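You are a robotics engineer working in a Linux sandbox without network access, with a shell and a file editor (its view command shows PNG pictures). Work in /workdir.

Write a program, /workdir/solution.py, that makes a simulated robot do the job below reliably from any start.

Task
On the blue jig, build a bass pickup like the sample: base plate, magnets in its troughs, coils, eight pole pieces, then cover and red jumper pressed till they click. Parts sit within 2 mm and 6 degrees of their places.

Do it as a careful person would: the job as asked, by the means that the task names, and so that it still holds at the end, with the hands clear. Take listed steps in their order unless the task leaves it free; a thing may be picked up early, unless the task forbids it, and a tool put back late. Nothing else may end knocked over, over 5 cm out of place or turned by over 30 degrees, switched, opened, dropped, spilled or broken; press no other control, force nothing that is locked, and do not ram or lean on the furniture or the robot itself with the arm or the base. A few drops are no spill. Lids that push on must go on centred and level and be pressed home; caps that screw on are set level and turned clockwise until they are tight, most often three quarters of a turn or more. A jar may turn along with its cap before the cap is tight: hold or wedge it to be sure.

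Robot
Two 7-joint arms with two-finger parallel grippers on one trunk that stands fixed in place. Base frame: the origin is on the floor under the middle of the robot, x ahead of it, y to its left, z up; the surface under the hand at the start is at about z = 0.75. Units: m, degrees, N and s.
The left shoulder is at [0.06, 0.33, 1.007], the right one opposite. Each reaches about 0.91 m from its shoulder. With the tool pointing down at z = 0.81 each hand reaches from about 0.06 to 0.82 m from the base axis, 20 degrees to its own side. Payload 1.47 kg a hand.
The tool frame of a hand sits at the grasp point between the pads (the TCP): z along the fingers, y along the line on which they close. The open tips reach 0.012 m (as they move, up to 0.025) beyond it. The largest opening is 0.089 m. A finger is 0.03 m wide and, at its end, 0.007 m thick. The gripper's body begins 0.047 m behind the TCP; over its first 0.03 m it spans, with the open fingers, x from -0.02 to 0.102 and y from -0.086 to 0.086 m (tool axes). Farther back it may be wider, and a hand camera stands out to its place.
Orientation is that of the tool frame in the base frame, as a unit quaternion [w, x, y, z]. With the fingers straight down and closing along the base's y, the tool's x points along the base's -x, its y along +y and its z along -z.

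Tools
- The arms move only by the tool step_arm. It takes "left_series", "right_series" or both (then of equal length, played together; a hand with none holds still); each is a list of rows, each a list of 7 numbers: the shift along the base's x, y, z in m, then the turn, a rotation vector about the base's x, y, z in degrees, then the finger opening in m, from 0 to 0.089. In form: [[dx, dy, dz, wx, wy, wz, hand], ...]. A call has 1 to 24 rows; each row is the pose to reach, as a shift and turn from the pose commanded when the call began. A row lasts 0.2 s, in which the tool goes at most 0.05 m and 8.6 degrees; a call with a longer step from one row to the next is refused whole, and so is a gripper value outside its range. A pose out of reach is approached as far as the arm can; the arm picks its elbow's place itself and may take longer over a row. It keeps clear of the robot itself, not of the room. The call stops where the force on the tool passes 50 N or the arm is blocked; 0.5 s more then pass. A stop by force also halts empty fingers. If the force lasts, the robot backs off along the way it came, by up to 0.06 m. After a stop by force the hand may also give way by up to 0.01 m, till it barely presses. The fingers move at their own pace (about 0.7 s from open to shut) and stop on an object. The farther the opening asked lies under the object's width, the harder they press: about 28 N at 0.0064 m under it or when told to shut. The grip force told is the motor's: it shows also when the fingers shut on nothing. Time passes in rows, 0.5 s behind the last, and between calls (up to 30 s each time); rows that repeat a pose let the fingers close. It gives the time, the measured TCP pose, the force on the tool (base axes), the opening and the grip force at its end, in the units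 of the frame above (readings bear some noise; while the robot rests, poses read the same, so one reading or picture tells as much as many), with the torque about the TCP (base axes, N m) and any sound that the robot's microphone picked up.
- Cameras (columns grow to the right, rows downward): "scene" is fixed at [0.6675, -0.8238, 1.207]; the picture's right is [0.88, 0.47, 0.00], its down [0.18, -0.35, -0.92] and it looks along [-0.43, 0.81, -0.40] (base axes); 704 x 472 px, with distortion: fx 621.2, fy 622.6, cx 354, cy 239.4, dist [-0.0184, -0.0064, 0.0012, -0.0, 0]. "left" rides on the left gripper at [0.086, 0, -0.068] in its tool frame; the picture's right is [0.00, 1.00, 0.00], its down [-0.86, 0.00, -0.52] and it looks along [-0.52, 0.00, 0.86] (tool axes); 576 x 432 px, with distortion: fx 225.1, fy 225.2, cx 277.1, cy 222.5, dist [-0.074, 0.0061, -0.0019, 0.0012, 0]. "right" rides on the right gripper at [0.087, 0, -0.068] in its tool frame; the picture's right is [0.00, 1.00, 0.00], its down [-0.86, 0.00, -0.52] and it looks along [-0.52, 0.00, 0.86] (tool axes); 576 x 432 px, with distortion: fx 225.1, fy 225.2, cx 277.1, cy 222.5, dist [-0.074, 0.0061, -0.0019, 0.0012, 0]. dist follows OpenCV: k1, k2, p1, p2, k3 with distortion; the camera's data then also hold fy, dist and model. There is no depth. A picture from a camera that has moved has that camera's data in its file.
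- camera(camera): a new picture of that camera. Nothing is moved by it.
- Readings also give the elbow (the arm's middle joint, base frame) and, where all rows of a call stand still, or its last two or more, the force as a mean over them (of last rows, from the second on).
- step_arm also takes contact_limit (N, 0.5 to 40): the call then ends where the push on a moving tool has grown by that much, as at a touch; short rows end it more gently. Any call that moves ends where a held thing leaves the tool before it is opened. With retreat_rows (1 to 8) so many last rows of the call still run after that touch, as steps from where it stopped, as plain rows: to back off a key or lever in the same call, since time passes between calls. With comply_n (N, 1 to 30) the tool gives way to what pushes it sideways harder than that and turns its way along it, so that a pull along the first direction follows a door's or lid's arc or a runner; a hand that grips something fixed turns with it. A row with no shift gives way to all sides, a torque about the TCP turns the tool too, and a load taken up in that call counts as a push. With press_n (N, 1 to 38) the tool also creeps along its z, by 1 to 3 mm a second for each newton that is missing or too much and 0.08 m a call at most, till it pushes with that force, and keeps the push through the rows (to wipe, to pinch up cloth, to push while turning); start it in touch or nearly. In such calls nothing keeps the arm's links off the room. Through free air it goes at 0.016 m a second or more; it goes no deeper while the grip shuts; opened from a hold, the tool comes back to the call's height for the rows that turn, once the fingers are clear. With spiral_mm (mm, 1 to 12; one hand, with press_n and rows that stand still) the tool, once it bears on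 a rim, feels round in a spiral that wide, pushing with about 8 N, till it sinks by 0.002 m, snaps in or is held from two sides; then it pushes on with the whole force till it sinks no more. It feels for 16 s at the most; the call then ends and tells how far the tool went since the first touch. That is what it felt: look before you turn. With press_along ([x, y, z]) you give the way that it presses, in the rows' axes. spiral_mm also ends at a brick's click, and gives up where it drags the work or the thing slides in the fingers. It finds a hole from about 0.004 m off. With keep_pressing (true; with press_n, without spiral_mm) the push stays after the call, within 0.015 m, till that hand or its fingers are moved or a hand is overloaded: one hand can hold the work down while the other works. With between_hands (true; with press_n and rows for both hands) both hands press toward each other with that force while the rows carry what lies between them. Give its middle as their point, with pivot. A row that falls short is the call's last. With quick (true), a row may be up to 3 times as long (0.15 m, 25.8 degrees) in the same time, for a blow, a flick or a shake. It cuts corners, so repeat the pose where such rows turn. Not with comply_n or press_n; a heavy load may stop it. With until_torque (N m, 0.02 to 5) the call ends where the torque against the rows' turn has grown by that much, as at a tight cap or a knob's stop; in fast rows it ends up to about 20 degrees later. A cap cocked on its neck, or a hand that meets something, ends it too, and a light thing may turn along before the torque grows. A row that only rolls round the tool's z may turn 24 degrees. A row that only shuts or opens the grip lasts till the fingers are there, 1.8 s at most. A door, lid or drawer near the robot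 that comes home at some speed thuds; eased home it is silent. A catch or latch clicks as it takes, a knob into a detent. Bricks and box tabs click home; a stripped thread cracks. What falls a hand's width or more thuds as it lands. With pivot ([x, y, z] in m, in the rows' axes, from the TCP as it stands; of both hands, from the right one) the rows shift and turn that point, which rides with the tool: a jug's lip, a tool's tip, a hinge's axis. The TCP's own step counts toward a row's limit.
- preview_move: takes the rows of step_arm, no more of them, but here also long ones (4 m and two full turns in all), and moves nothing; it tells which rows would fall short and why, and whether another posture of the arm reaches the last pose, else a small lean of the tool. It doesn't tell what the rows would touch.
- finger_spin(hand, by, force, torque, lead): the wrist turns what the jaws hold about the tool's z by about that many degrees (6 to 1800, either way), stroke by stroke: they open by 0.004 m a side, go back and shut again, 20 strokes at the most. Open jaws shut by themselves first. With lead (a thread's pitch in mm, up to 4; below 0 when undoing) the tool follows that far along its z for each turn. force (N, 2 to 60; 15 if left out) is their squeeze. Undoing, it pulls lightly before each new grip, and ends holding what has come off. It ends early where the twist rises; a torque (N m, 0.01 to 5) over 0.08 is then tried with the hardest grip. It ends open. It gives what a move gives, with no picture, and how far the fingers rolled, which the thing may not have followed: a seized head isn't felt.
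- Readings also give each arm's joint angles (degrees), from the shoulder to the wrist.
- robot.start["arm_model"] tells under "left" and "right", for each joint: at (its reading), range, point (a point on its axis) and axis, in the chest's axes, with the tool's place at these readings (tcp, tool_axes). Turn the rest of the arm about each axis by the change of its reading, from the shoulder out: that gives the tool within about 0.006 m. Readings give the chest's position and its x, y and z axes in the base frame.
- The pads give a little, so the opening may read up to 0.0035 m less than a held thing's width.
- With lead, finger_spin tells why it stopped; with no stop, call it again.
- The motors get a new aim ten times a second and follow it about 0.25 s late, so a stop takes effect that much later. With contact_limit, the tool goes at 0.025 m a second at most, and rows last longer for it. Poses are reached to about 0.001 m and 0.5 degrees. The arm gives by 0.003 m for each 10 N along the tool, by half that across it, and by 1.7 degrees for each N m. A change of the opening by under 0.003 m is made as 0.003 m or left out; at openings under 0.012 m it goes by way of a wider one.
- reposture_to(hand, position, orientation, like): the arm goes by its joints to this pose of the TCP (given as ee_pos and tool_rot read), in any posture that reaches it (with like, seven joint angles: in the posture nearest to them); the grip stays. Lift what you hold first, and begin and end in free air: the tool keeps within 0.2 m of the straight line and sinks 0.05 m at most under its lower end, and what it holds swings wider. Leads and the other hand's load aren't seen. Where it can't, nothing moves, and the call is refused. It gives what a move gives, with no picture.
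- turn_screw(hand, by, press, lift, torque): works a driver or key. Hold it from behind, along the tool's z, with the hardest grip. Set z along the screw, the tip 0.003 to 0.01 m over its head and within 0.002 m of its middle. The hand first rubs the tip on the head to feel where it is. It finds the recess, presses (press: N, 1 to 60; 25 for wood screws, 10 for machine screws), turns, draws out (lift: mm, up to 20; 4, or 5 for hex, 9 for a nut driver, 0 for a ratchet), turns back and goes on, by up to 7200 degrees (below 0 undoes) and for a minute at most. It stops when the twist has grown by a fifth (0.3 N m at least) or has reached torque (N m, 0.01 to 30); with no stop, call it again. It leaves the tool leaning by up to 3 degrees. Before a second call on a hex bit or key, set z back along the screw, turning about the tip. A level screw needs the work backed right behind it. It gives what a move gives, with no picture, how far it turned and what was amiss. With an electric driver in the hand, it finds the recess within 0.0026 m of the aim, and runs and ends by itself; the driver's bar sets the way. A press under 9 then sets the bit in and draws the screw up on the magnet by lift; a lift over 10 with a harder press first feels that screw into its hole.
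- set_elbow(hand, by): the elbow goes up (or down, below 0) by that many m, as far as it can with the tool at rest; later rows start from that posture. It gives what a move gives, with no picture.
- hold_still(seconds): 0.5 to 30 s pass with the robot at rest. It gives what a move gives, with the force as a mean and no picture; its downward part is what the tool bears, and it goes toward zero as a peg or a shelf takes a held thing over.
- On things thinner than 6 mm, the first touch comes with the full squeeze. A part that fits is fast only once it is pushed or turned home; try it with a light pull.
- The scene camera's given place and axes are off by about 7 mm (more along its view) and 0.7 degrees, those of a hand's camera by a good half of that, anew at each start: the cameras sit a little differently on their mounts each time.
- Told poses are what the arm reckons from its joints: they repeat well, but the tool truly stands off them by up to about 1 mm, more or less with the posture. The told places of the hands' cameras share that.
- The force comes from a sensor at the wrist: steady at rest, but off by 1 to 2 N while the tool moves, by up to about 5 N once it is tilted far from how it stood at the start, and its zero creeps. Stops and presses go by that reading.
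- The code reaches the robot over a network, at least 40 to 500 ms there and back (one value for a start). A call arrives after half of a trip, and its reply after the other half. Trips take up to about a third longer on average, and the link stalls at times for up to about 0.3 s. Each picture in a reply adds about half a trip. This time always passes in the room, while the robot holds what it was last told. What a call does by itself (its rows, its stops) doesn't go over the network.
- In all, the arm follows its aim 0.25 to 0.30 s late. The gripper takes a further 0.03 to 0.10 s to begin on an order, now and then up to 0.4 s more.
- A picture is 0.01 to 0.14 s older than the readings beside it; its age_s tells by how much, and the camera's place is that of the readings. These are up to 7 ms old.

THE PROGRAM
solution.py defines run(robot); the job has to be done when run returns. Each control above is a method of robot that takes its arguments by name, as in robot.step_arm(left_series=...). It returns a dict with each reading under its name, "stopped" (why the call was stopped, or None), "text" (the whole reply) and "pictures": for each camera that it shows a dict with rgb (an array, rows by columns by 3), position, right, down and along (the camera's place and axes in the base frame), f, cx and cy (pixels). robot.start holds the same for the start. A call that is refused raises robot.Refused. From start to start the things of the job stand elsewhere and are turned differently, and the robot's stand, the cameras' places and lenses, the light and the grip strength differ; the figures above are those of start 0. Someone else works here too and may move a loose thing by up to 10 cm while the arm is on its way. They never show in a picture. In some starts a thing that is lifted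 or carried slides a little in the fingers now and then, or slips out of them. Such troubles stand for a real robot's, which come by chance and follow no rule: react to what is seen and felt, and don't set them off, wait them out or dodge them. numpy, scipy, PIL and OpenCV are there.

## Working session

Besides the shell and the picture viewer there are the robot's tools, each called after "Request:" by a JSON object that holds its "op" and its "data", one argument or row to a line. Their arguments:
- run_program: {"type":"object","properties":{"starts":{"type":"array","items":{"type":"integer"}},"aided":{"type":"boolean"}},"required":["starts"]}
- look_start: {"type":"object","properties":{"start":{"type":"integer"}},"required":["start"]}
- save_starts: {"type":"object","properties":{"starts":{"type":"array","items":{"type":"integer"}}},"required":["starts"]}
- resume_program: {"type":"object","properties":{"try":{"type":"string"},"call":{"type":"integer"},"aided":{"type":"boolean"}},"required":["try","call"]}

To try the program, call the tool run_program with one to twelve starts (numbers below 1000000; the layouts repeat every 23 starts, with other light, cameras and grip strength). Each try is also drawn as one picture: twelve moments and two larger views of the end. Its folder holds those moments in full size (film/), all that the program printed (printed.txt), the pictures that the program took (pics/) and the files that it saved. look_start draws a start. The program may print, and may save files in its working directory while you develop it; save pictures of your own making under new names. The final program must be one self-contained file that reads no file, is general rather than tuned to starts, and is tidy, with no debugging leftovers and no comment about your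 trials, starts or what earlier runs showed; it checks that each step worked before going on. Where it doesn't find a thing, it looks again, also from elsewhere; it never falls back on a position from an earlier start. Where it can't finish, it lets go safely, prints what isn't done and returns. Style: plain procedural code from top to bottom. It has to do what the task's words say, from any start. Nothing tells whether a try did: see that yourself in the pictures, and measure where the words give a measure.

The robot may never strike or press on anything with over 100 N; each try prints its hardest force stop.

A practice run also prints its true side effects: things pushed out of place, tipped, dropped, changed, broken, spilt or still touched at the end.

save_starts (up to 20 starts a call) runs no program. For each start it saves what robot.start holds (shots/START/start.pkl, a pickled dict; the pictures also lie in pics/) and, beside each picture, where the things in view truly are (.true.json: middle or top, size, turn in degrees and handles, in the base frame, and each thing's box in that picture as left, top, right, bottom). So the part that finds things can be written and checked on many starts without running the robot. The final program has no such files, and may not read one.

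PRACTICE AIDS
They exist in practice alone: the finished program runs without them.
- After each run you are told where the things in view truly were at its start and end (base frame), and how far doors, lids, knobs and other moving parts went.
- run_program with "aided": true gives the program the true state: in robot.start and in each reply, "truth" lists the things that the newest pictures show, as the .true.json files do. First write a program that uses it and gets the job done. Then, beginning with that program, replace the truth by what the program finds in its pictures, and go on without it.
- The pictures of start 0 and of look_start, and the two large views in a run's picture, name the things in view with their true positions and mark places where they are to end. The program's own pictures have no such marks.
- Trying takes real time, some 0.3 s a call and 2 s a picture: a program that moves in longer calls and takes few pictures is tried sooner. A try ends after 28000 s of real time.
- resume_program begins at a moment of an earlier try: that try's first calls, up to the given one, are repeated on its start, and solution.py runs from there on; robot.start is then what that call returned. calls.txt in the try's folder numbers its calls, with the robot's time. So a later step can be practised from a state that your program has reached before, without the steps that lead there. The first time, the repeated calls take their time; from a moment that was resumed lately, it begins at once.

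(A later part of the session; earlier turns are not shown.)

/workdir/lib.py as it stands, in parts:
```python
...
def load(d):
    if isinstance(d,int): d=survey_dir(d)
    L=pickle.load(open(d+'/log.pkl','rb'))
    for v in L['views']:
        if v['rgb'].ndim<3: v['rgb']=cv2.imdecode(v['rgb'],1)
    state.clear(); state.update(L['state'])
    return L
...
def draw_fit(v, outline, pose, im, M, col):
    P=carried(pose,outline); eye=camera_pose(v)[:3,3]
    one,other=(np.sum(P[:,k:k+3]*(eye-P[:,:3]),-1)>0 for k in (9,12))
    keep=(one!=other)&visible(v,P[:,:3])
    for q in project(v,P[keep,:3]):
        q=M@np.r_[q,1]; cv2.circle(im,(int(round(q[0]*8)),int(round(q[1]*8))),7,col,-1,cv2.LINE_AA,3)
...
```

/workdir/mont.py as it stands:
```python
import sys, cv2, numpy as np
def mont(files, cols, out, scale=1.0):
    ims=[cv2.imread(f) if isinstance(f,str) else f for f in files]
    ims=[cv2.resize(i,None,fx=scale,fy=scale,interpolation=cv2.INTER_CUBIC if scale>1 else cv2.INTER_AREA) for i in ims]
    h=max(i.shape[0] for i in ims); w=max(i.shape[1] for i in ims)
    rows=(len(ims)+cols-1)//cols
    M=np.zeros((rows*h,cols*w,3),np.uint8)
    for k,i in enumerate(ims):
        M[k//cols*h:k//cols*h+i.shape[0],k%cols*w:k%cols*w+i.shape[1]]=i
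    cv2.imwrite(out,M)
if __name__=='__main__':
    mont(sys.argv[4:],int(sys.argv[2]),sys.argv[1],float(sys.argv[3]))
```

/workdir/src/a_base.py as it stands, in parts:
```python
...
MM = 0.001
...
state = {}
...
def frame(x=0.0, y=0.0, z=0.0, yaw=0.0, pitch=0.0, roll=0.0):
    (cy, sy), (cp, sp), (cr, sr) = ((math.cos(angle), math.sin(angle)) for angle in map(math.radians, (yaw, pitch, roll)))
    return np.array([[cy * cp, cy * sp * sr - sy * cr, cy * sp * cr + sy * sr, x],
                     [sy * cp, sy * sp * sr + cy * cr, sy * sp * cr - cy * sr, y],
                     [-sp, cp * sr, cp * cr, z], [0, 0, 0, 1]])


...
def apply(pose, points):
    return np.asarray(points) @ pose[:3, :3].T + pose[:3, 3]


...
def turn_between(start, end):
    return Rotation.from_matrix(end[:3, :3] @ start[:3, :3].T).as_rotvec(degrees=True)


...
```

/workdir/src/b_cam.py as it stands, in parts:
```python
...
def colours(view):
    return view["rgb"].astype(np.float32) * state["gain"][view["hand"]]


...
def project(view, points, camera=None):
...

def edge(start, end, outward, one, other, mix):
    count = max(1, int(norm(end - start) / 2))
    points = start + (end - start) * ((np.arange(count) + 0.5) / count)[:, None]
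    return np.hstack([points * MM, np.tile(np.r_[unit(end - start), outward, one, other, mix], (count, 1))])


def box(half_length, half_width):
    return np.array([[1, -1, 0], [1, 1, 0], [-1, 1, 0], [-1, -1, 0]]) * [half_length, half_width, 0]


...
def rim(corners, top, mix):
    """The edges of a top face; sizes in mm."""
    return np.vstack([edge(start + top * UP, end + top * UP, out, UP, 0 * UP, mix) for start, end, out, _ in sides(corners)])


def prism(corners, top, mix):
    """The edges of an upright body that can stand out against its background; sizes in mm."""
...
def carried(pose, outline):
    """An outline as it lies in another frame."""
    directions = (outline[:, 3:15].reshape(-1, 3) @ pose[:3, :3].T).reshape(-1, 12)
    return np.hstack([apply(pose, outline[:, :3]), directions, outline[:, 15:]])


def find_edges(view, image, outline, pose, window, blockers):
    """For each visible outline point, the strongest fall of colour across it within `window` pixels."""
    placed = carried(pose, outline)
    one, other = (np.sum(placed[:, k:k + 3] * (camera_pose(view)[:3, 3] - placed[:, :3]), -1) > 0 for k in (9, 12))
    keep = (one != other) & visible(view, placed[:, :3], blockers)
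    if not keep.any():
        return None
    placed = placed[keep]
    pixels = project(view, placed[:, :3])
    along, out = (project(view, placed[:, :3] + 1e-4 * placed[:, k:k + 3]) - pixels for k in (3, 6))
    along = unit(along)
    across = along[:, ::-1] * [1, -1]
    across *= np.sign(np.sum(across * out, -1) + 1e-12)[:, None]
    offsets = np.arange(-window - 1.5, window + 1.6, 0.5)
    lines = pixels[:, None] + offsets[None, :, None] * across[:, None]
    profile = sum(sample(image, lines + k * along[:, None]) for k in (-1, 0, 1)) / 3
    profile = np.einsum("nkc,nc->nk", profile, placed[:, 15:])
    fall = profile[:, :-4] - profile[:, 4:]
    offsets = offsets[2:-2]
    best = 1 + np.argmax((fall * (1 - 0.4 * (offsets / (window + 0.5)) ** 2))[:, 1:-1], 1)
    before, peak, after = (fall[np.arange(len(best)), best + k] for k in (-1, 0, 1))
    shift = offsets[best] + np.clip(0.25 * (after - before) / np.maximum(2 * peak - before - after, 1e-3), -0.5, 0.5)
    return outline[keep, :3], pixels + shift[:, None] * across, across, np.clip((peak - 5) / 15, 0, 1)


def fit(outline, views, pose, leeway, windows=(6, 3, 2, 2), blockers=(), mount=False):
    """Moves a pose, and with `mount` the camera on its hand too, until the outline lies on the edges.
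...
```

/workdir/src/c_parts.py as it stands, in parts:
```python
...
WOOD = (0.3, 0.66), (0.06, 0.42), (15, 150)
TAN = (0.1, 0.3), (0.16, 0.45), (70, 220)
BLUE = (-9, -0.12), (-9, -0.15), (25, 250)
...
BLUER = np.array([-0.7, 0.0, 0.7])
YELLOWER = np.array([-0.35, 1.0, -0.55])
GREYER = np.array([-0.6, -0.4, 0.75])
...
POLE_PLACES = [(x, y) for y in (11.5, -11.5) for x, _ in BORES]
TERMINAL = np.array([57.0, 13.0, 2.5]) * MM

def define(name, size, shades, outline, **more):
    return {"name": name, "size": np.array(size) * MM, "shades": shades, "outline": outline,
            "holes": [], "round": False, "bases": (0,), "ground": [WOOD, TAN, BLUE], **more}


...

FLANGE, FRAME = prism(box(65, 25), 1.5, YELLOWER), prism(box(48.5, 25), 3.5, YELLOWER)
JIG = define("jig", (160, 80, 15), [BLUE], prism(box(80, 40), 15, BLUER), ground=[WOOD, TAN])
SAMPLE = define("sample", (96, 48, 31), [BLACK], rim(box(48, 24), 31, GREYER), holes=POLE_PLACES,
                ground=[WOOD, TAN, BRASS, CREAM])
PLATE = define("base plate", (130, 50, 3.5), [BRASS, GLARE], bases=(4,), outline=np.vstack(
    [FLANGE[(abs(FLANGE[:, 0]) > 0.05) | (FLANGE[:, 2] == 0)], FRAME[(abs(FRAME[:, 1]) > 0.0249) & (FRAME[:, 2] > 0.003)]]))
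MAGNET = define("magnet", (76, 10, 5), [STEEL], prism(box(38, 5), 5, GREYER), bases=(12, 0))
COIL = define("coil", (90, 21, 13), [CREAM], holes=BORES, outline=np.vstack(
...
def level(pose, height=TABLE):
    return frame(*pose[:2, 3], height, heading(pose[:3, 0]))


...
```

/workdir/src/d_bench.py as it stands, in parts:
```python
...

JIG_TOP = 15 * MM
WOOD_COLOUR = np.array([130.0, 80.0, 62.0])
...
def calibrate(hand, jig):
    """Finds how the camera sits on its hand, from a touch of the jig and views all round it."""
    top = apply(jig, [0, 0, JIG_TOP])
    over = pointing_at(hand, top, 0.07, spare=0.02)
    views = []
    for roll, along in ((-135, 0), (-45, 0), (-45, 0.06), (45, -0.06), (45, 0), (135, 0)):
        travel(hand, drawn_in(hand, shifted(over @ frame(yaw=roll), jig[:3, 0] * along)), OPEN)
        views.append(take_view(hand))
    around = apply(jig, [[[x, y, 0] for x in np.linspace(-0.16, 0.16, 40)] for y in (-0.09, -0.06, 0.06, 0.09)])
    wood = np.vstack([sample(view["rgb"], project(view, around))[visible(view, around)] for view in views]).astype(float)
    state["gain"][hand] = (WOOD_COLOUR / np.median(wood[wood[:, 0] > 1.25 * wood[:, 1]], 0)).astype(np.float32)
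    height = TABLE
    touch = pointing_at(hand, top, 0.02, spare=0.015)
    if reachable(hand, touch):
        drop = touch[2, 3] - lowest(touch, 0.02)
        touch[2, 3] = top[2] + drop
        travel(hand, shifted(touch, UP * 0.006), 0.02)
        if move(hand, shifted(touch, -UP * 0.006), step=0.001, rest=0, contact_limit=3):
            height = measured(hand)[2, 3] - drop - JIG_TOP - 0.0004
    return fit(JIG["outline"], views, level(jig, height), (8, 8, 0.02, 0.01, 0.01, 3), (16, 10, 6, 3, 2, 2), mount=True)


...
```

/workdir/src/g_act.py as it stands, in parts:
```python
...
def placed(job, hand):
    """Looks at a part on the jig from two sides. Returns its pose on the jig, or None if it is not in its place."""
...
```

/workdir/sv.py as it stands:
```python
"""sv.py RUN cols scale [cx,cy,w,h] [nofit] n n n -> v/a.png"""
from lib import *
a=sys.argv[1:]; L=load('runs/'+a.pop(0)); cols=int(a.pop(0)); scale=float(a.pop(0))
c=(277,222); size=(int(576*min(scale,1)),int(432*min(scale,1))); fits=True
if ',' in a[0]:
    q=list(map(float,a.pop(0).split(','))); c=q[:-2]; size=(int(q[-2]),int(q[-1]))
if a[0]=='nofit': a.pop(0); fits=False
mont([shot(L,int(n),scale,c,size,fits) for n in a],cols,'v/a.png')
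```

View /workdir/runs/013_start11/film.png

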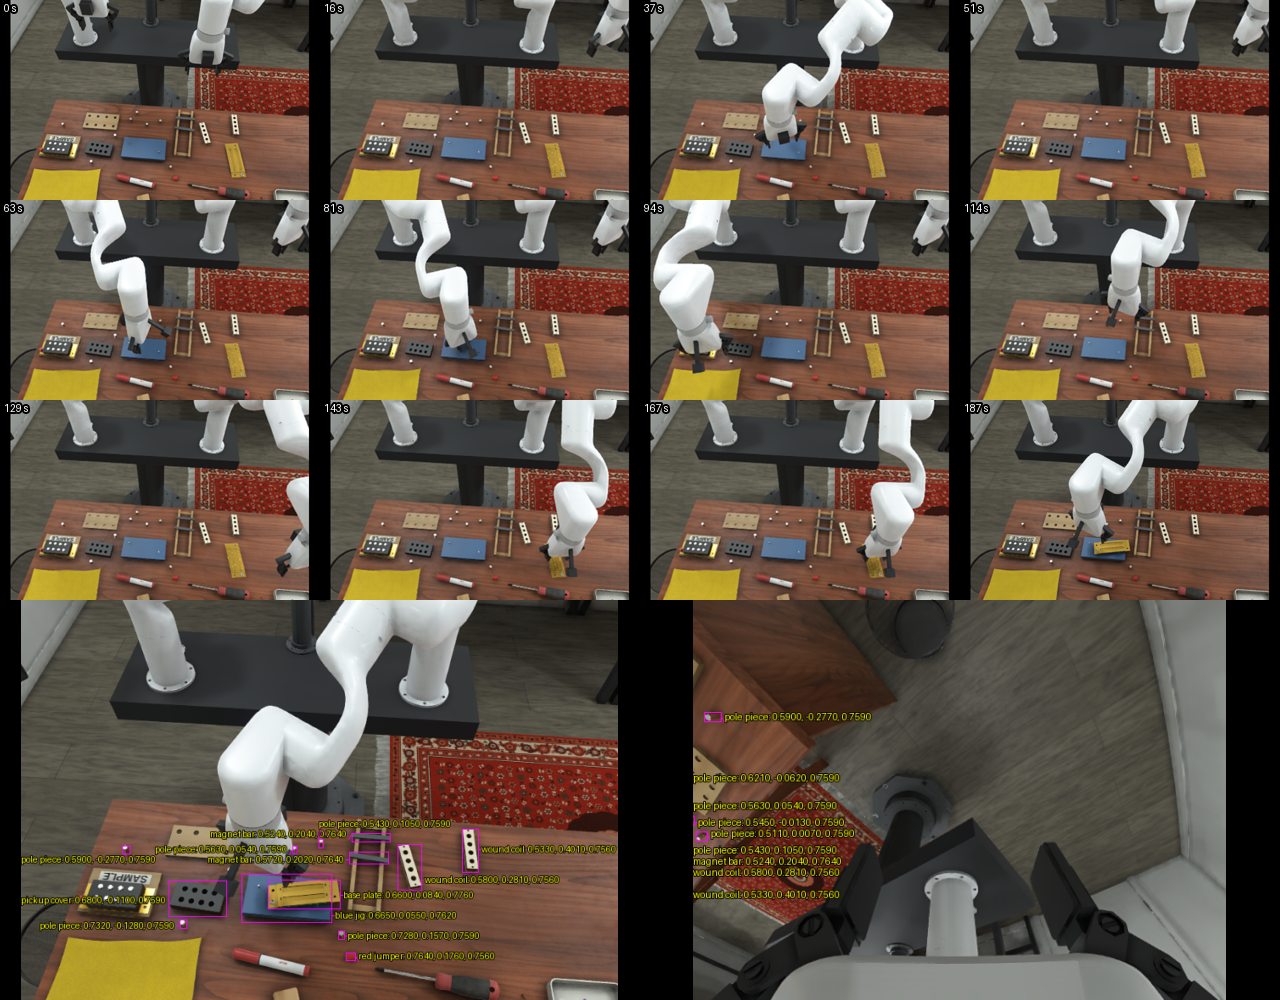

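```bash
cd /workdir && cat > t_dim.py <<'E'
from lib import *
def resid(outline, views, pose, window=2):
    R=[];W=[];P=[]
    for v in views:
        f=find_edges(v,colours(v),outline,pose,window,())
        if f is None: continue
        pts,found,across,st=f
        m=np.sum((project(v,apply(pose,pts))-found)*across,-1)
        R.append(m);W.append(st);P.append(pts)
    return np.concatenate(R),np.concatenate(W),np.concatenate(P)
if __name__=='__main__':
  for r in ('013_start0','013_start11'):
    L=load('runs/'+r)
    for hand,ns in (('left',range(2,8)),('right',range(8,14))):
        views=[L['views'][n] for n in ns]; j0=state['jig'][hand].copy(); top=j0[2,3]+0.015
        for h in (14,15,15.5,16,17):
            state['mount'][hand]=np.eye(4)
            o=prism(box(80,40),h,BLUER)
            p,s=fit(o,views,level(j0,top-h*MM),(8,8,0.02,0.01,0.01,3),(16,10,6,3,2,2),mount=True)
            R,W,P=resid(o,views,p); ok=(abs(R)<1)&(W>0.4)
            lo=P[:,2]<0.001; hi=P[:,2]>h*MM-0.0005
            print(r,hand,'top %.1f'%(top*1000),h,'share %.3f rms %.3f'%(s,np.sqrt(np.mean(R[ok]**2))),'lo %.2f (%d) hi %.2f (%d)'%(R[ok&lo].mean(),(ok&lo).sum(),R[ok&hi].mean(),(ok&hi).sum()),np.round(state['mount'][hand][:3,3]*1000,2))
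        state['mount'][hand]=np.eye(4)
        for h in (15,16):
            o=prism(box(80,40),h,BLUER)
            p,s=fit(o,views,level(j0,top-h*MM),(8,8,5,0.3,0.3,3),(16,10,6,3,2,2),mount=True)
            print('   free z',h,np.round(p[:3,3]*1000,2),s)
E
python3 t_dim.py; python3 - <<'E'
import json,glob
d=json.load(open(glob.glob('/workdir/shots/0/pics/*scene*.true.json')[0]))
for t in (d if isinstance(d,list) else d['things']): print({k:t[k] for k in t if k!='box'})
E
```

```text
013_start0 left top 766.4 14 share 0.987 rms 0.341 lo 0.27 (309) hi -0.01 (1020) [ 1.7  -3.02 -2.62]
013_start0 left top 766.4 15 share 0.926 rms 0.413 lo 0.55 (249) hi -0.02 (1021) [ 1.68 -2.88 -2.61]
013_start0 left top 766.4 15.5 share 0.854 rms 0.346 lo 0.42 (127) hi -0.03 (1021) [ 1.65 -2.71 -2.58]
013_start0 left top 766.4 16 share 0.822 rms 0.308 lo 0.26 (82) hi -0.03 (1019) [ 1.61 -2.63 -2.57]
013_start0 left top 766.4 17 share 0.810 rms 0.302 lo 0.35 (73) hi -0.04 (1021) [ 1.58 -2.5  -2.54]
   free z 15 [465.6  -46.21 751.06] 0.9413427561837456
   free z 16 [465.61 -46.21 750.14] 0.8315789473684211
013_start0 right top 765.3 14 share 0.962 rms 0.373 lo 0.23 (313) hi 0.06 (1010) [ 1.98 -1.67  0.41]
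013_start0 right top 765.3 15 share 0.922 rms 0.379 lo 0.20 (251) hi 0.07 (1003) [ 1.86 -1.83  0.32]
013_start0 right top 765.3 15.5 share 0.897 rms 0.397 lo 0.25 (234) hi 0.07 (1001) [ 1.81 -1.86  0.3 ]
013_start0 right top 765.3 16 share 0.880 rms 0.400 lo 0.32 (204) hi 0.06 (997) [ 1.82 -1.81  0.31]
013_start0 right top 765.3 17 share 0.804 rms 0.347 lo 0.24 (87) hi 0.05 (1010) [ 1.95 -1.51  0.43]
   free z 15 [463.93 -44.18 751.42] 0.934119278779473
   free z 16 [463.94 -44.18 750.26] 0.9077134986225895
013_start11 left top 765.5 14 share 0.953 rms 0.312 lo 0.36 (273) hi 0.01 (1084) [ 0.09 -1.46 -3.16]
013_start11 left top 765.5 15 share 0.891 rms 0.355 lo 0.52 (198) hi 0.01 (1084) [ 0.01 -1.32 -3.15]
013_start11 left top 765.5 15.5 share 0.853 rms 0.344 lo 0.37 (143) hi 0.00 (1084) [-0.06 -1.14 -3.11]
013_start11 left top 765.5 16 share 0.820 rms 0.295 lo -0.09 (86) hi -0.00 (1083) [-0.08 -1.06 -3.1 ]
013_start11 left top 765.5 17 share 0.812 rms 0.276 lo -0.28 (79) hi -0.01 (1083) [-0.11 -0.96 -3.08]
   free z 15 [665.24  54.32 749.18] 0.8951994590939825
   free z 16 [665.23  54.36 748.78] 0.8170813718897109
013_start11 right top 765.2 14 share 0.952 rms 0.385 lo 0.39 (242) hi -0.02 (1073) [-3.93  0.66 -5.93]
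013_start11 right top 765.2 15 share 0.893 rms 0.349 lo 0.30 (157) hi -0.00 (1076) [-3.95  0.71 -5.92]
013_start11 right top 765.2 15.5 share 0.889 rms 0.360 lo 0.37 (153) hi 0.01 (1075) [-3.94  0.73 -5.91]
013_start11 right top 765.2 16 share 0.882 rms 0.377 lo 0.44 (149) hi 0.02 (1073) [-3.93  0.69 -5.93]
013_start11 right top 765.2 17 share 0.865 rms 0.396 lo 0.57 (129) hi 0.03 (1066) [-3.92  0.68 -5.92]
   free z 15 [665.2   56.36 746.75] 0.898186889818689
   free z 16 [665.1   56.3  746.97] 0.8843205574912892
{'name': 'base plate', 'centre': [0.387, 0.413, 0.756], 'size': [0.13, 0.05, 0.012], 'yaw': 81.0, 'tilt': 0, 'foot_top_z': [0.75, 0.762]}
{'name': 'magnet bar', 'centre': [0.432, 0.135, 0.764], 'size': [0.076, 0.01, 0.005], 'yaw': -92.0, 'tilt': 0, 'foot_top_z': [0.762, 0.767]}
{'name': 'wound coil', 'centre': [0.527, 0.298, 0.756], 'size': [0.09, 0.021, 0.013], 'yaw': -78.0, 'tilt': 0, 'foot_top_z': [0.75, 0.763]}
{'name': 'magnet bar', 'centre': [0.384, 0.134, 0.764], 'size': [0.076, 0.01, 0.005], 'yaw': -87.0, 'tilt': 0, 'foot_top_z': [0.762, 0.767]}
{'name': 'wound coil', 'centre': [0.425, 0.241, 0.756], 'size': [0.09, 0.021, 0.013], 'yaw': -176.0, 'tilt': 0, 'foot_top_z': [0.75, 0.763]}
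{'name': 'pole piece', 'centre': [0.305, -0.096, 0.759], 'size': [0.01, 0.01, 0.018], 'yaw': 104.0, 'tilt': 0, 'foot_top_z': [0.75, 0.768]}
{'name': 'pole piece', 'centre': [0.361, -0.374, 0.759], 'size': [0.01, 0.01, 0.018], 'yaw': -117.0, 'tilt': 0, 'foot_top_z': [0.75, 0.768]}
{'name': 'pole piece', 'centre': [0.391, 0.06, 0.759], 'size': [0.01, 0.01, 0.018], 'yaw': -154.0, 'tilt': 0, 'foot_top_z': [0.75, 0.768]}
{'name': 'pole piece', 'centre': [0.652, -0.154, 0.759], 'size': [0.01, 0.01, 0.018], 'yaw': -129.0, 'tilt': 0, 'foot_top_z': [0.75, 0.768]}
{'name': 'pole piece', 'centre': [0.39, -0.129, 0.759], 'size': [0.01, 0.01, 0.018], 'yaw': 106.0, 'tilt': 0, 'foot_top_z': [0.75, 0.768]}
{'name': 'pole piece', 'centre': [0.539, -0.091, 0.759], 'size': [0.01, 0.01, 0.018], 'yaw': 91.0, 'tilt': 0, 'foot_top_z': [0.75, 0.768]}
{'name': 'pole piece', 'centre': [0.356, 0.063, 0.759], 'size': [0.01, 0.01, 0.018], 'yaw': -21.0, 'tilt': 0, 'foot_top_z': [0.75, 0.768]}
{'name': 'pole piece', 'centre': [0.543, -0.037, 0.759], 'size': [0.01, 0.01, 0.018], 'yaw': 125.0, 'tilt': 0, 'foot_top_z': [0.75, 0.768]}
{'name': 'pickup cover', 'centre': [0.46, -0.204, 0.759], 'size': [0.096, 0.048, 0.018], 'yaw': -112.0, 'tilt': 0, 'foot_top_z': [0.75, 0.768]}
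{'name': 'red jumper', 'centre': [0.312, 0.076, 0.756], 'size': [0.012, 0.012, 0.015], 'yaw': 75.0, 'tilt': 90, 'foot_top_z': [0.75, 0.762]}
{'name': 'cross screwdriver', 'centre': [0.595, 0.22, 0.765], 'size': [0.204, 0.034, 0.031], 'yaw': -97.0, 'tilt': 0, 'foot_top_z': [0.75, 0.781], 'handles': [[0.602, 0.276, 0.765]]}
```

```bash
cd /workdir && python3 sv.py 013_start0 2 3 0.465,-0.045,0.768,760,520 nofit 36 37 41 42
```

```text
(no output)
```

View /workdir/v/a.png

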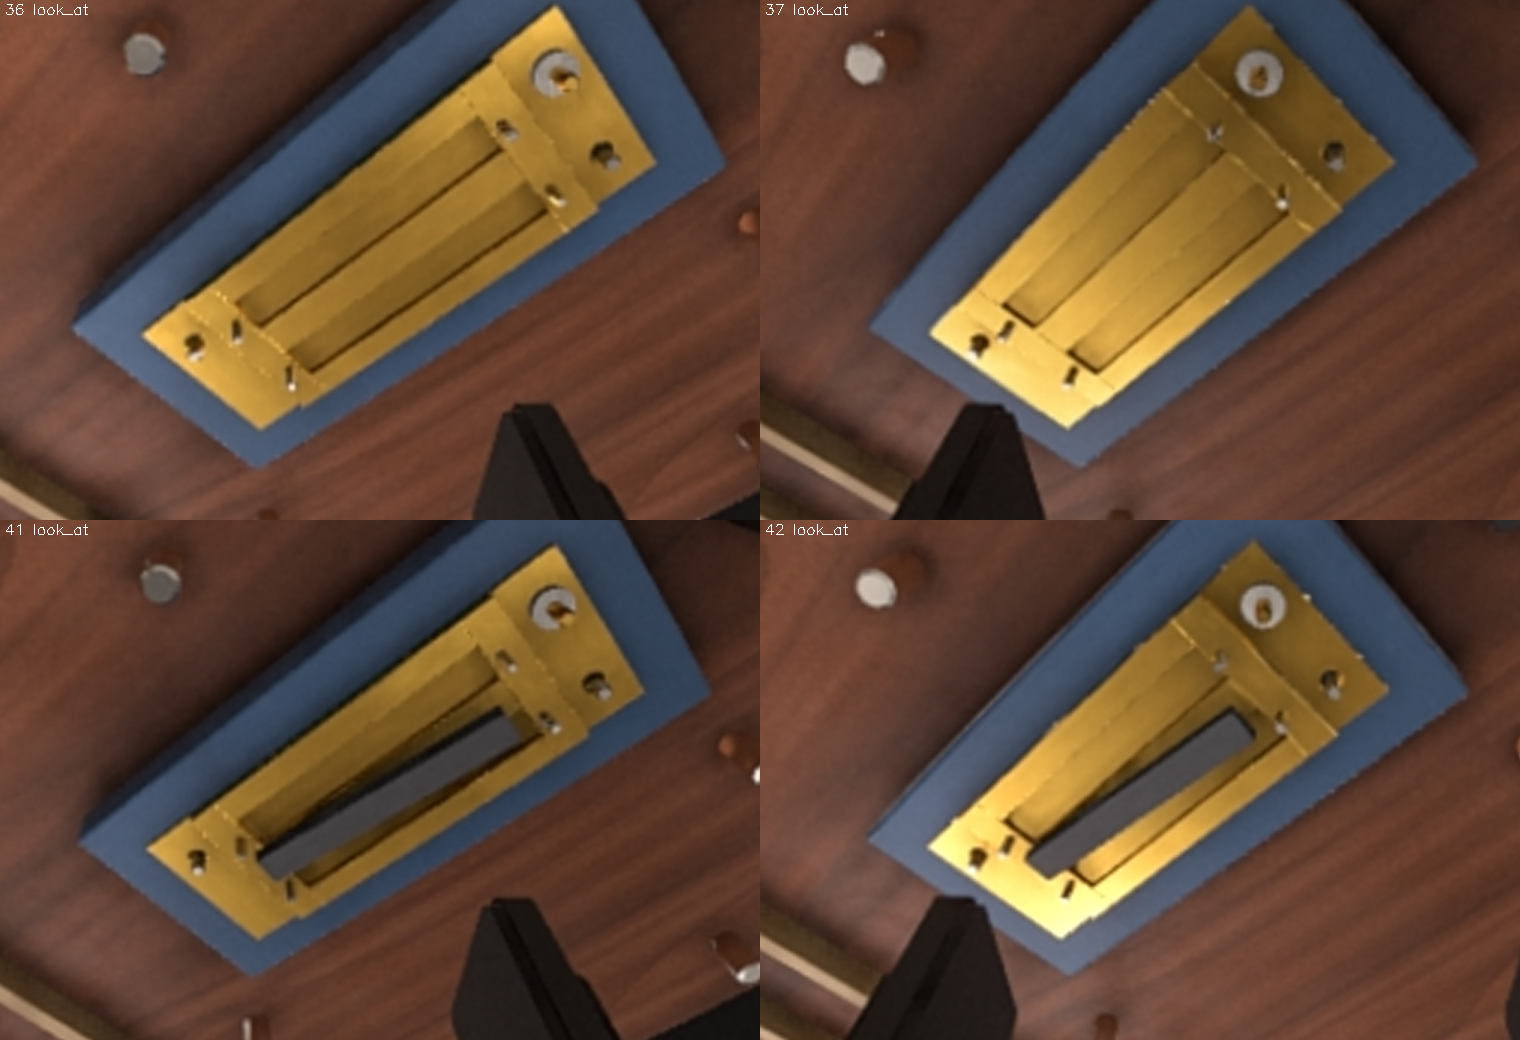

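```bash
cd /workdir && cat > t_dim2.py <<'E'
from t_dim import *
import lib
for r in ('013_start0','013_start11'):
    L=load('runs/'+r)
    for hand,ns in (('left',range(2,8)),('right',range(8,14))):
        views=[L['views'][n] for n in ns]; j0=state['jig'][hand].copy(); top=j0[2,3]+0.015
        for h in (12,13,13.5,14):
            state['mount'][hand]=np.eye(4)
            o=prism(box(80,40),h,BLUER)
            p,s=fit(o,views,level(j0,top-h*MM),(8,8,0.02,0.01,0.01,3),(16,10,6,3,2,2),mount=True)
            R,W,P=resid(o,views,p); ok=(abs(R)<1)&(W>0.4)
            lo=P[:,2]<0.001; hi=P[:,2]>h*MM-0.0005
            print(r,hand,'top %.1f'%(top*1000),h,'share %.3f rms %.3f'%(s,np.sqrt(np.mean(R[ok]**2))),'lo %.2f (%d) hi %.2f (%d)'%(R[ok&lo].mean(),(ok&lo).sum(),R[ok&hi].mean(),(ok&hi).sum()),np.round(state['mount'][hand][:3,3]*1000,2))
E
python3 t_dim2.py; python3 sv.py 013_start0 3 5 0.432,0.135,0.765,500,420 38 39 40
```

```text
013_start0 left top 766.4 12 share 0.991 rms 0.273 lo 0.06 (318) hi -0.05 (1018) [ 1.56 -2.2  -2.4 ]
013_start0 left top 766.4 13 share 0.999 rms 0.293 lo 0.14 (318) hi -0.03 (1021) [ 1.63 -2.7  -2.54]
013_start0 left top 766.4 13.5 share 0.993 rms 0.312 lo 0.20 (316) hi -0.02 (1021) [ 1.67 -2.89 -2.58]
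013_start0 left top 766.4 14 share 0.987 rms 0.341 lo 0.27 (309) hi -0.01 (1020) [ 1.7  -3.02 -2.62]
013_start0 right top 765.3 12 share 0.985 rms 0.342 lo -0.02 (313) hi 0.02 (1048) [ 2.26 -1.16  0.66]
013_start0 right top 765.3 13 share 0.966 rms 0.327 lo 0.04 (320) hi 0.05 (1014) [ 2.1  -1.54  0.47]
013_start0 right top 765.3 13.5 share 0.964 rms 0.346 lo 0.13 (319) hi 0.05 (1012) [ 2.05 -1.62  0.43]
013_start0 right top 765.3 14 share 0.962 rms 0.373 lo 0.23 (313) hi 0.06 (1010) [ 1.98 -1.67  0.41]
013_start11 left top 765.5 12 share 0.975 rms 0.225 lo 0.02 (318) hi -0.01 (1083) [-0.13 -0.74 -2.93]
013_start11 left top 765.5 13 share 0.980 rms 0.274 lo 0.08 (311) hi 0.00 (1084) [ 0.02 -1.19 -3.06]
013_start11 left top 765.5 13.5 share 0.966 rms 0.277 lo 0.23 (282) hi 0.01 (1084) [ 0.08 -1.35 -3.11]
013_start11 left top 765.5 14 share 0.953 rms 0.312 lo 0.36 (273) hi 0.01 (1084) [ 0.09 -1.46 -3.16]
013_start11 right top 765.2 12 share 0.951 rms 0.287 lo 0.08 (236) hi 0.01 (1077) [-3.75  1.28 -5.66]
013_start11 right top 765.2 13 share 0.957 rms 0.327 lo 0.21 (247) hi -0.01 (1078) [-3.85  0.87 -5.82]
013_start11 right top 765.2 13.5 share 0.959 rms 0.360 lo 0.32 (248) hi -0.02 (1078) [-3.89  0.74 -5.88]
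013_start11 right top 765.2 14 share 0.952 rms 0.385 lo 0.39 (242) hi -0.02 (1073) [-3.93  0.66 -5.93]
```

View /workdir/v/a.png

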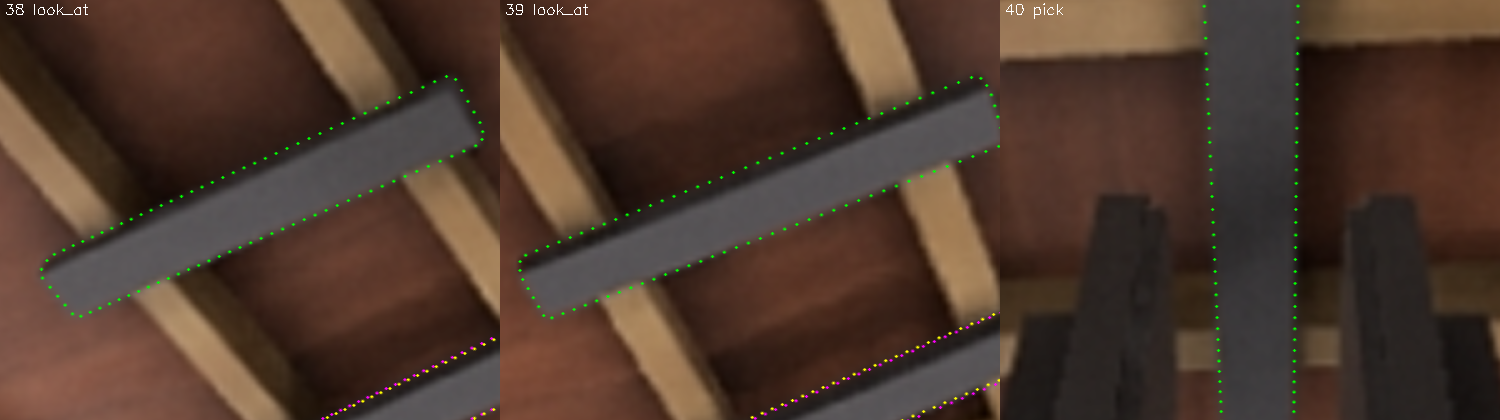

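```bash
cd /workdir && python3 - <<'E'
import re
def sub(path, old, new, count=1):
    s=open(path).read()
    assert old in s, (path, old)
    open(path,'w').write(s.replace(old,new) if count==0 else s.replace(old,new,count))
c='src/c_parts.py'
sub(c,'''FLANGE, FRAME = prism(box(65, 25), 1.5, YELLOWER), prism(box(48.5, 25), 3.5, YELLOWER)
JIG = define("jig", (160, 80, 15), [BLUE], prism(box(80, 40), 15, BLUER), ground=[WOOD, TAN])''',
'''FLANGE, FRAME = prism(box(65, 25), 2, YELLOWER), prism(box(48.5, 25), 4, YELLOWER)
JIG = define("jig", (160, 80, 16), [BLUE], carried(frame(z=4 * MM), prism(box(80, 40), 12, BLUER)), ground=[WOOD, TAN])''')
sub(c,'(130, 50, 3.5)','(130, 50, 4)')
sub(c,'prism(box(38, 5), 5, GREYER)','prism(box(38, 5), 5, 1.3 * BLUER)')
sub(c,'np.array([57.0, 13.0, 2.5])','np.array([57.0, 13.0, 3.0])')
sub('src/d_bench.py','JIG_TOP = 15 * MM','JIG_TOP = 16 * MM')
sub('src/d_bench.py','- drop - JIG_TOP - 0.0004','- drop - JIG_TOP')
E
cat > t_dim3.py <<'E'
from t_dim import *
for r in ('013_start0','013_start11'):
    L=load('runs/'+r)
    for hand,ns in (('left',range(2,8)),('right',range(8,14))):
        views=[L['views'][n] for n in ns]; j0=state['jig'][hand].copy(); top=j0[2,3]+0.0154
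        for h,a,b in ((11,80,40),(12,80,40),(12,80.2,40.2),(12,79.8,39.8)):
            state['mount'][hand]=np.eye(4)
            o=prism(box(a,b),h,BLUER)
            p,s=fit(o,views,level(j0,top-h*MM),(8,8,0.02,0.01,0.01,3),(16,10,6,3,2,2),mount=True)
            R,W,P=resid(o,views,p); ok=(abs(R)<1)&(W>0.4)
            lo=P[:,2]<0.001; hi=P[:,2]>h*MM-0.0005
            print(r,hand,h,a,'share %.3f rms %.3f'%(s,np.sqrt(np.mean(R[ok]**2))),'lo %.2f hi %.2f'%(R[ok&lo].mean(),R[ok&hi].mean()),np.round(state['mount'][hand][:3,3]*1000,2))
        state['mount'][hand]=np.eye(4)
        p,s=fit(JIG['outline'],views,level(j0,top-JIG_TOP),(8,8,0.02,0.01,0.01,3),(16,10,6,3,2,2),mount=True)
    for who,ns,outline,p0,p1,sh in L['fits']:
        if who in('<genexpr>','placed') and len(outline) in (358,180):
            part=PLATE if len(outline)==358 else MAGNET
            q,s=fit(part['outline'],[L['views'][n] for n in ns],p1,(3,3,4,3,3,3),(4,3,2,2))
            print('  ',who,ns,part['name'],np.round(q[:3,3]*1000,2),np.round(turn_between(level(q),q),2),'%.2f'%s)
E
python3 t_dim3.py
```

```text
013_start0 left 11 80 share 0.972 rms 0.269 lo -0.00 hi -0.03 [ 1.6  -1.41 -2.48]
013_start0 left 12 80 share 0.996 rms 0.271 lo 0.05 hi -0.05 [ 1.56 -2.   -2.74]
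013_start0 left 12 80.2 share 0.991 rms 0.287 lo 0.08 hi -0.04 [ 1.3  -1.91 -3.41]
013_start0 left 12 79.8 share 0.993 rms 0.275 lo 0.01 hi -0.05 [ 1.76 -2.01 -2.07]
013_start0 right 11 80 share 0.951 rms 0.274 lo -0.11 hi 0.05 [ 2.59 -0.52  0.62]
013_start0 right 12 80 share 0.986 rms 0.343 lo -0.02 hi 0.02 [ 2.26 -0.96  0.32]
013_start0 right 12 80.2 share 0.966 rms 0.330 lo -0.03 hi 0.06 [ 2.29 -0.9  -0.36]
013_start0 right 12 79.8 share 0.961 rms 0.292 lo -0.11 hi 0.03 [ 2.31 -1.06  1.  ]
   <genexpr> [28, 29] base plate [387.84 412.35 751.95] [-0.52 -2.95  0.  ] 0.97
   <genexpr> [31, 32] base plate [446.26 339.49 751.85] [ 0.47 -0.31 -0.  ] 1.00
   placed [36, 37] base plate [466.06 -46.51 768.27] [-0.2  -2.43  0.  ] 0.89
   <genexpr> [38, 39] magnet [432.1  134.63 761.64] [ 0.64 -0.47 -0.  ] 0.94
   <genexpr> [38, 39] magnet [384.13 133.57 762.16] [ 0.42 -1.98 -0.01] 0.99
   <genexpr> [38, 39] magnet [383.84 133.68 761.83] [ 0.76 -1.89 -0.01] 0.99
   placed [41, 42] magnet [477.59 -47.36 770.51] [-1.46 -0.46  0.01] 0.23
013_start11 left 11 80 share 0.979 rms 0.225 lo -0.02 hi -0.01 [-0.34 -0.04 -3.16]
013_start11 left 12 80 share 0.975 rms 0.225 lo 0.02 hi -0.01 [-0.13 -0.54 -3.27]
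013_start11 left 12 80.2 share 0.973 rms 0.266 lo 0.08 hi 0.01 [-0.41 -0.57 -3.82]
013_start11 left 12 79.8 share 0.985 rms 0.255 lo -0.07 hi -0.05 [ 0.02 -0.28 -2.82]
013_start11 right 11 80 share 0.936 rms 0.251 lo -0.08 hi 0.01 [-3.74  1.92 -5.87]
013_start11 right 12 80 share 0.952 rms 0.281 lo 0.07 hi 0.01 [-3.75  1.49 -6.01]
013_start11 right 12 80.2 share 0.939 rms 0.321 lo 0.18 hi 0.02 [-3.6   1.56 -6.59]
013_start11 right 12 79.8 share 0.944 rms 0.290 lo -0.05 hi -0.02 [-4.02  1.41 -5.43]
   <genexpr> [28, 29] base plate [677.38 389.74 751.33] [ 0.06 -0.48  0.  ] 1.00
   <genexpr> [31, 32] base plate [678.9  380.5  751.16] [ 0.29 -0.39  0.  ] 0.96
   placed [34, 35] base plate [665.18  52.76 769.28] [  6.23 -11.51  -0.45] 0.45
```

```bash
cd /workdir && cat > t_dim4.py <<'E'
from t_dim import *
L=load('runs/013_start0')
hand='left'; views=[L['views'][n] for n in range(2,8)]; j0=state['jig'][hand].copy(); top=j0[2,3]+0.0154
state['mount'][hand]=np.eye(4)
j,s=fit(JIG['outline'],views,level(j0,top-JIG_TOP),(8,8,0.02,0.01,0.01,3),(16,10,6,3,2,2),mount=True)
ims=[]
for n in (36,37):
    v=L['views'][n]
    b,s=fit(JIG['outline'],[v],j,(2,2,1,.3,.3,.5)); print(np.round(b[:3,3]*1000,2),s)
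    p=b@frame(z=JIG_TOP)
    for cx in (-0.048,0.048):
        px=project(v,apply(p,[[cx,0,0]]))[0]; scale=6; size=(700,560)
        M=np.array([[scale,0,size[0]/2-scale*px[0]],[0,scale,size[1]/2-scale*px[1]]],float)
        im=cv2.warpAffine(v['rgb'][...,::-1].copy(),M,size,flags=cv2.INTER_CUBIC)
        draw_fit(v,PLATE['outline'],p,im,M,(0,0,255)); draw_fit(v,JIG['outline'],b,im,M,(0,255,0))
        ims.append(im)
mont(ims,2,'v/a.png')
E
python3 t_dim4.py
```

```text
[465.73 -46.53 750.79] 0.9801587301587301
[465.81 -45.86 751.18] 1.0
```

View /workdir/v/a.png

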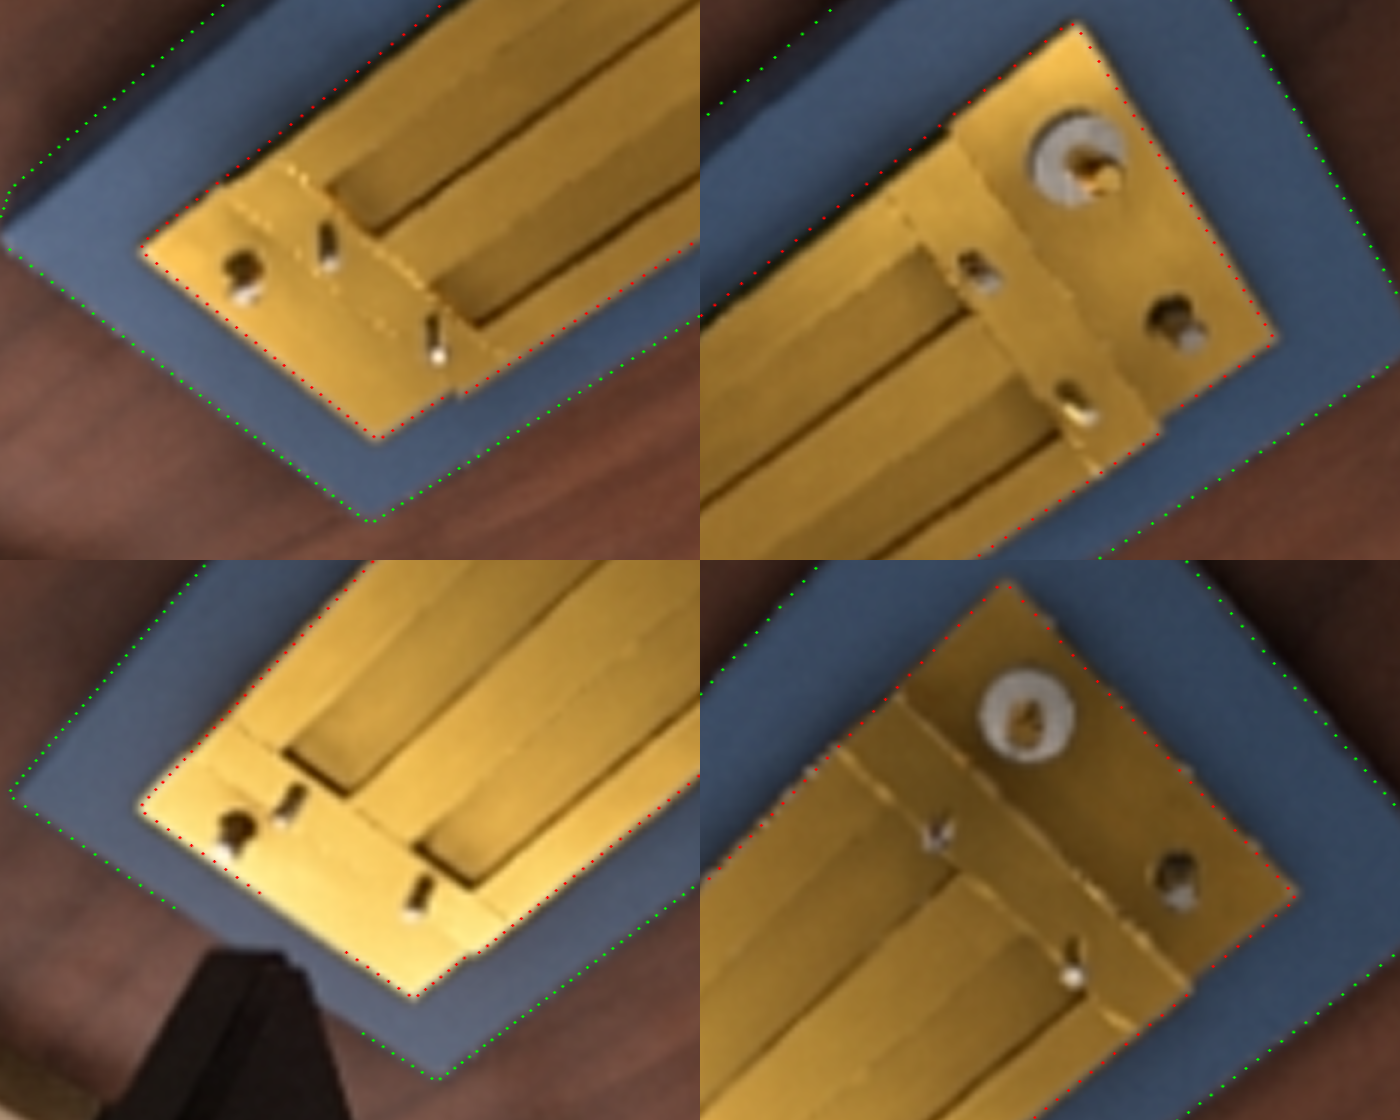

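```bash
cd /workdir && python3 - <<'E'
def sub(path, old, new, count=1):
    s=open(path).read()
    assert old in s, (path, old)
    open(path,'w').write(s.replace(old,new,count))
sub('src/b_cam.py','''    profile = np.einsum("nkc,nc->nk", profile, placed[:, 15:])
''','''    light = profile.mean(-1) + 8
    profile = np.einsum("nkc,nc->nk", profile, placed[:, 15:])
''')
sub('src/b_cam.py','''    return outline[keep, :3], pixels''','''    inner, outer = (light[np.arange(len(best)), best + k] for k in (-1, 5))
    shift -= BLOOM * (inner - outer) / (inner + outer)
    return outline[keep, :3], pixels''')
sub('src/b_cam.py','''def edge(start''','''BLOOM = 0.0


def edge(start''')
E
cat > t_dim5.py <<'E'
from t_dim import *
import lib
RIM=np.vstack([(a:=rim(box(65,25),2,YELLOWER))[abs(a[:,0])>0.05],(a:=rim(box(48.5,25),4,YELLOWER))[abs(a[:,1])>0.0249]])
for B in (0,0.5,1.0,1.5):
  lib.BLOOM=B; print('BLOOM',B)
  for r in ('013_start0','013_start11'):
    L=load('runs/'+r); hand='left'
    views=[L['views'][n] for n in range(2,8)]; j0=state['jig'][hand].copy(); top=j0[2,3]+0.0154
    state['mount'][hand]=np.eye(4)
    j,s=fit(JIG['outline'],views,level(j0,top-JIG_TOP),(8,8,0.02,0.01,0.01,3),(16,10,6,3,2,2),mount=True)
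    for who,ns,outline,p0,p1,sh in L['fits']:
        if who in('<genexpr>','placed','pick','line_up') and len(outline)==358 and sh>0.8:
            out=[]
            for o in (PLATE['outline'],RIM):
                vs=[L['views'][n] for n in ns]
                q,s=fit(o,vs,p1,(3,3,4,3,3,3),(4,3,2,2)); R,W,P=resid(o,vs,q); ok=(abs(R)<1)&(W>0.4)
                out+=[np.round(q[:3,3]*1000,1),np.round(turn_between(level(q),q)[:2],1),'%.2f %.2f |'%(s,R[ok].std())]
            print('  ',who[:4],ns,*out)
E
python3 t_dim5.py
```

```text
BLOOM 0
   <gen [28, 29] [387.8 412.4 751.9] [-0.5 -2.9] 0.97 0.38 | [388.7 412.2 751.9] [-0.1  0.1] 0.99 0.18 |
   <gen [31, 32] [446.3 339.5 751.8] [ 0.5 -0.3] 1.00 0.24 | [446.3 339.8 751.6] [0. 0.] 1.00 0.13 |
   pick [33] [445.8 339.6 751.6] [0.2 0. ] 0.99 0.23 | [445.9 339.9 751.7] [0. 0.] 1.00 0.21 |
   line [34] [465.8 -47.1 779.8] [-0.2  0.3] 1.00 0.27 | [465.8 -47.6 779.9] [-0.1  0.3] 1.00 0.25 |
   line [35] [465.9 -44.8 779. ] [-0.2  0.1] 0.99 0.29 | [465.9 -45.3 779.1] [-0.1  0.2] 0.99 0.25 |
   plac [36, 37] [466.1 -46.5 768.3] [-0.2 -2.4] 0.89 0.33 | [466.3 -46.7 767.8] [ 0.2 -0.2] 1.00 0.21 |
   <gen [28, 29] [677.4 389.7 751.3] [ 0.1 -0.5] 1.00 0.24 | [677.7 389.7 751.3] [ 0.4 -0.2] 1.00 0.32 |
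   pick [30] [677.5 389.7 751.7] [ 0.  -0.9] 0.97 0.27 | [677.9 389.8 751.7] [ 0.  -0.7] 0.99 0.26 |
   <gen [31, 32] [678.9 380.5 751.2] [ 0.3 -0.4] 0.96 0.25 | [679.1 380.7 751.1] [-0.4 -0.2] 0.92 0.35 |
   pick [33] [679.  380.7 751.8] [ 0.1 -0.9] 0.97 0.28 | [679.4 380.7 751.9] [ 0.1 -0.7] 0.98 0.22 |
BLOOM 0.5
   <gen [28, 29] [387.7 412.3 751.9] [-0.6 -3.5] 0.95 0.39 | [388.6 412.2 751.8] [-0.1 -0.4] 0.99 0.18 |
   <gen [31, 32] [446.3 339.3 751.6] [ 0.3 -0.4] 0.99 0.32 | [446.4 339.7 751.6] [ 0.  -0.4] 1.00 0.16 |
   pick [33] [445.8 339.5 751.5] [0.2 0.2] 1.00 0.22 | [445.9 339.9 751.6] [0.  0.3] 1.00 0.22 |
   line [34] [465.8 -47.  779.8] [-0.2  0.2] 1.00 0.26 | [465.8 -47.5 779.9] [-0.1  0.3] 1.00 0.23 |
   line [35] [465.9 -44.8 779. ] [-0.2  0.4] 0.99 0.27 | [465.9 -45.3 779. ] [-0.1  0.2] 0.99 0.23 |
   plac [36, 37] [466.1 -46.5 768.3] [-0.3 -2.7] 0.87 0.27 | [466.3 -46.7 767.9] [ 0.  -0.7] 1.00 0.18 |
   <gen [28, 29] [677.4 389.8 751.3] [-0.2 -0.5] 1.00 0.22 | [677.6 389.7 751.2] [ 0.3 -0.1] 1.00 0.24 |
   pick [30] [677.5 389.7 751.5] [ 0.1 -0.7] 0.98 0.25 | [677.8 389.8 751.6] [ 0.1 -0.5] 0.99 0.23 |
   <gen [31, 32] [678.9 380.5 751.2] [ 0.4 -0.3] 0.96 0.22 | [679.1 380.6 751. ] [-0.1 -0.1] 0.96 0.28 |
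   pick [33] [678.9 380.7 751.7] [-0.1 -0.8] 0.98 0.24 | [679.3 380.8 751.8] [-0.2 -0.6] 0.98 0.24 |
BLOOM 1.0
   <gen [28, 29] [387.6 412.3 751.8] [-0.7 -3.9] 0.93 0.39 | [388.5 412.2 751.8] [-0.2 -0.9] 1.00 0.21 |
   <gen [31, 32] [446.5 339.6 751.6] [-0.1 -0.7] 0.93 0.30 | [446.5 339.6 751.7] [-0.  -1.1] 1.00 0.26 |
   pick [33] [445.8 339.5 751.4] [ 0.1 -0.1] 1.00 0.22 | [445.8 339.9 751.5] [-0.1 -0.1] 1.00 0.22 |
   line [34] [465.8 -46.9 779.8] [-0.3  0.4] 1.00 0.25 | [465.8 -47.4 779.9] [-0.1  0.4] 1.00 0.23 |
   line [35] [465.9 -44.7 778.9] [-0.3  0.2] 1.00 0.26 | [465.9 -45.2 779. ] [-0.1  0.2] 1.00 0.25 |
   plac [36, 37] [466.1 -46.6 768.5] [-0.5 -3.2] 0.83 0.27 | [466.3 -46.8 768. ] [-0.1 -1.2] 1.00 0.18 |
   <gen [28, 29] [677.4 389.8 751.2] [-0.3 -0.4] 1.00 0.25 | [677.6 389.7 751.1] [ 0.2 -0.1] 1.00 0.19 |
   pick [30] [677.5 389.8 751.4] [ 0.  -0.6] 0.99 0.25 | [677.9 389.8 751.5] [ 0.  -0.4] 0.99 0.24 |
   <gen [31, 32] [678.9 380.5 751.2] [ 0.3 -0.3] 0.96 0.23 | [679.1 380.6 751. ] [ 0.1 -0. ] 0.96 0.21 |
   pick [33] [678.9 380.7 751.6] [-0.1 -0.6] 0.99 0.24 | [679.2 380.8 751.6] [-0.2 -0.5] 0.99 0.23 |
BLOOM 1.5
   <gen [28, 29] [387.6 412.3 751.9] [-0.8 -4.6] 0.90 0.40 | [388.4 412.2 751.7] [-0.3 -1.3] 1.00 0.23 |
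   <gen [31, 32] [446.6 339.7 751.7] [-0.3 -1.2] 0.92 0.40 | [446.5 339.6 751.9] [-0.1 -2.1] 0.98 0.37 |
   pick [33] [445.7 339.4 751.3] [ 0.1 -0.2] 1.00 0.29 | [445.8 339.9 751.4] [-0.  -0.3] 1.00 0.29 |
   line [34] [465.8 -46.9 779.8] [-0.3  0.5] 1.00 0.26 | [465.8 -47.4 779.9] [-0.2  0.5] 0.99 0.25 |
   line [35] [465.9 -44.7 779. ] [-0.3  0.5] 1.00 0.28 | [465.9 -45.1 779. ] [-0.1  0.5] 1.00 0.28 |
   plac [36, 37] [466.1 -46.6 768.7] [-0.6 -3.8] 0.82 0.29 | [466.3 -46.8 768.2] [-0.3 -1.8] 1.00 0.23 |
   <gen [28, 29] [677.3 389.8 751.1] [-0.3 -0.3] 0.99 0.30 | [677.6 389.7 751.1] [ 0. -0.] 1.00 0.18 |
   pick [30] [677.4 389.8 751.3] [ 0.  -0.4] 0.99 0.23 | [677.8 389.8 751.3] [-0.  -0.2] 1.00 0.22 |
   <gen [31, 32] [678.9 380.5 751.1] [ 0.  -0.3] 0.96 0.27 | [679.1 380.5 751. ] [ 0.2 -0. ] 0.96 0.18 |
   pick [33] [678.8 380.8 751.4] [-0.2 -0.5] 0.99 0.23 | [679.2 380.8 751.5] [-0.3 -0.3] 1.00 0.23 |
```

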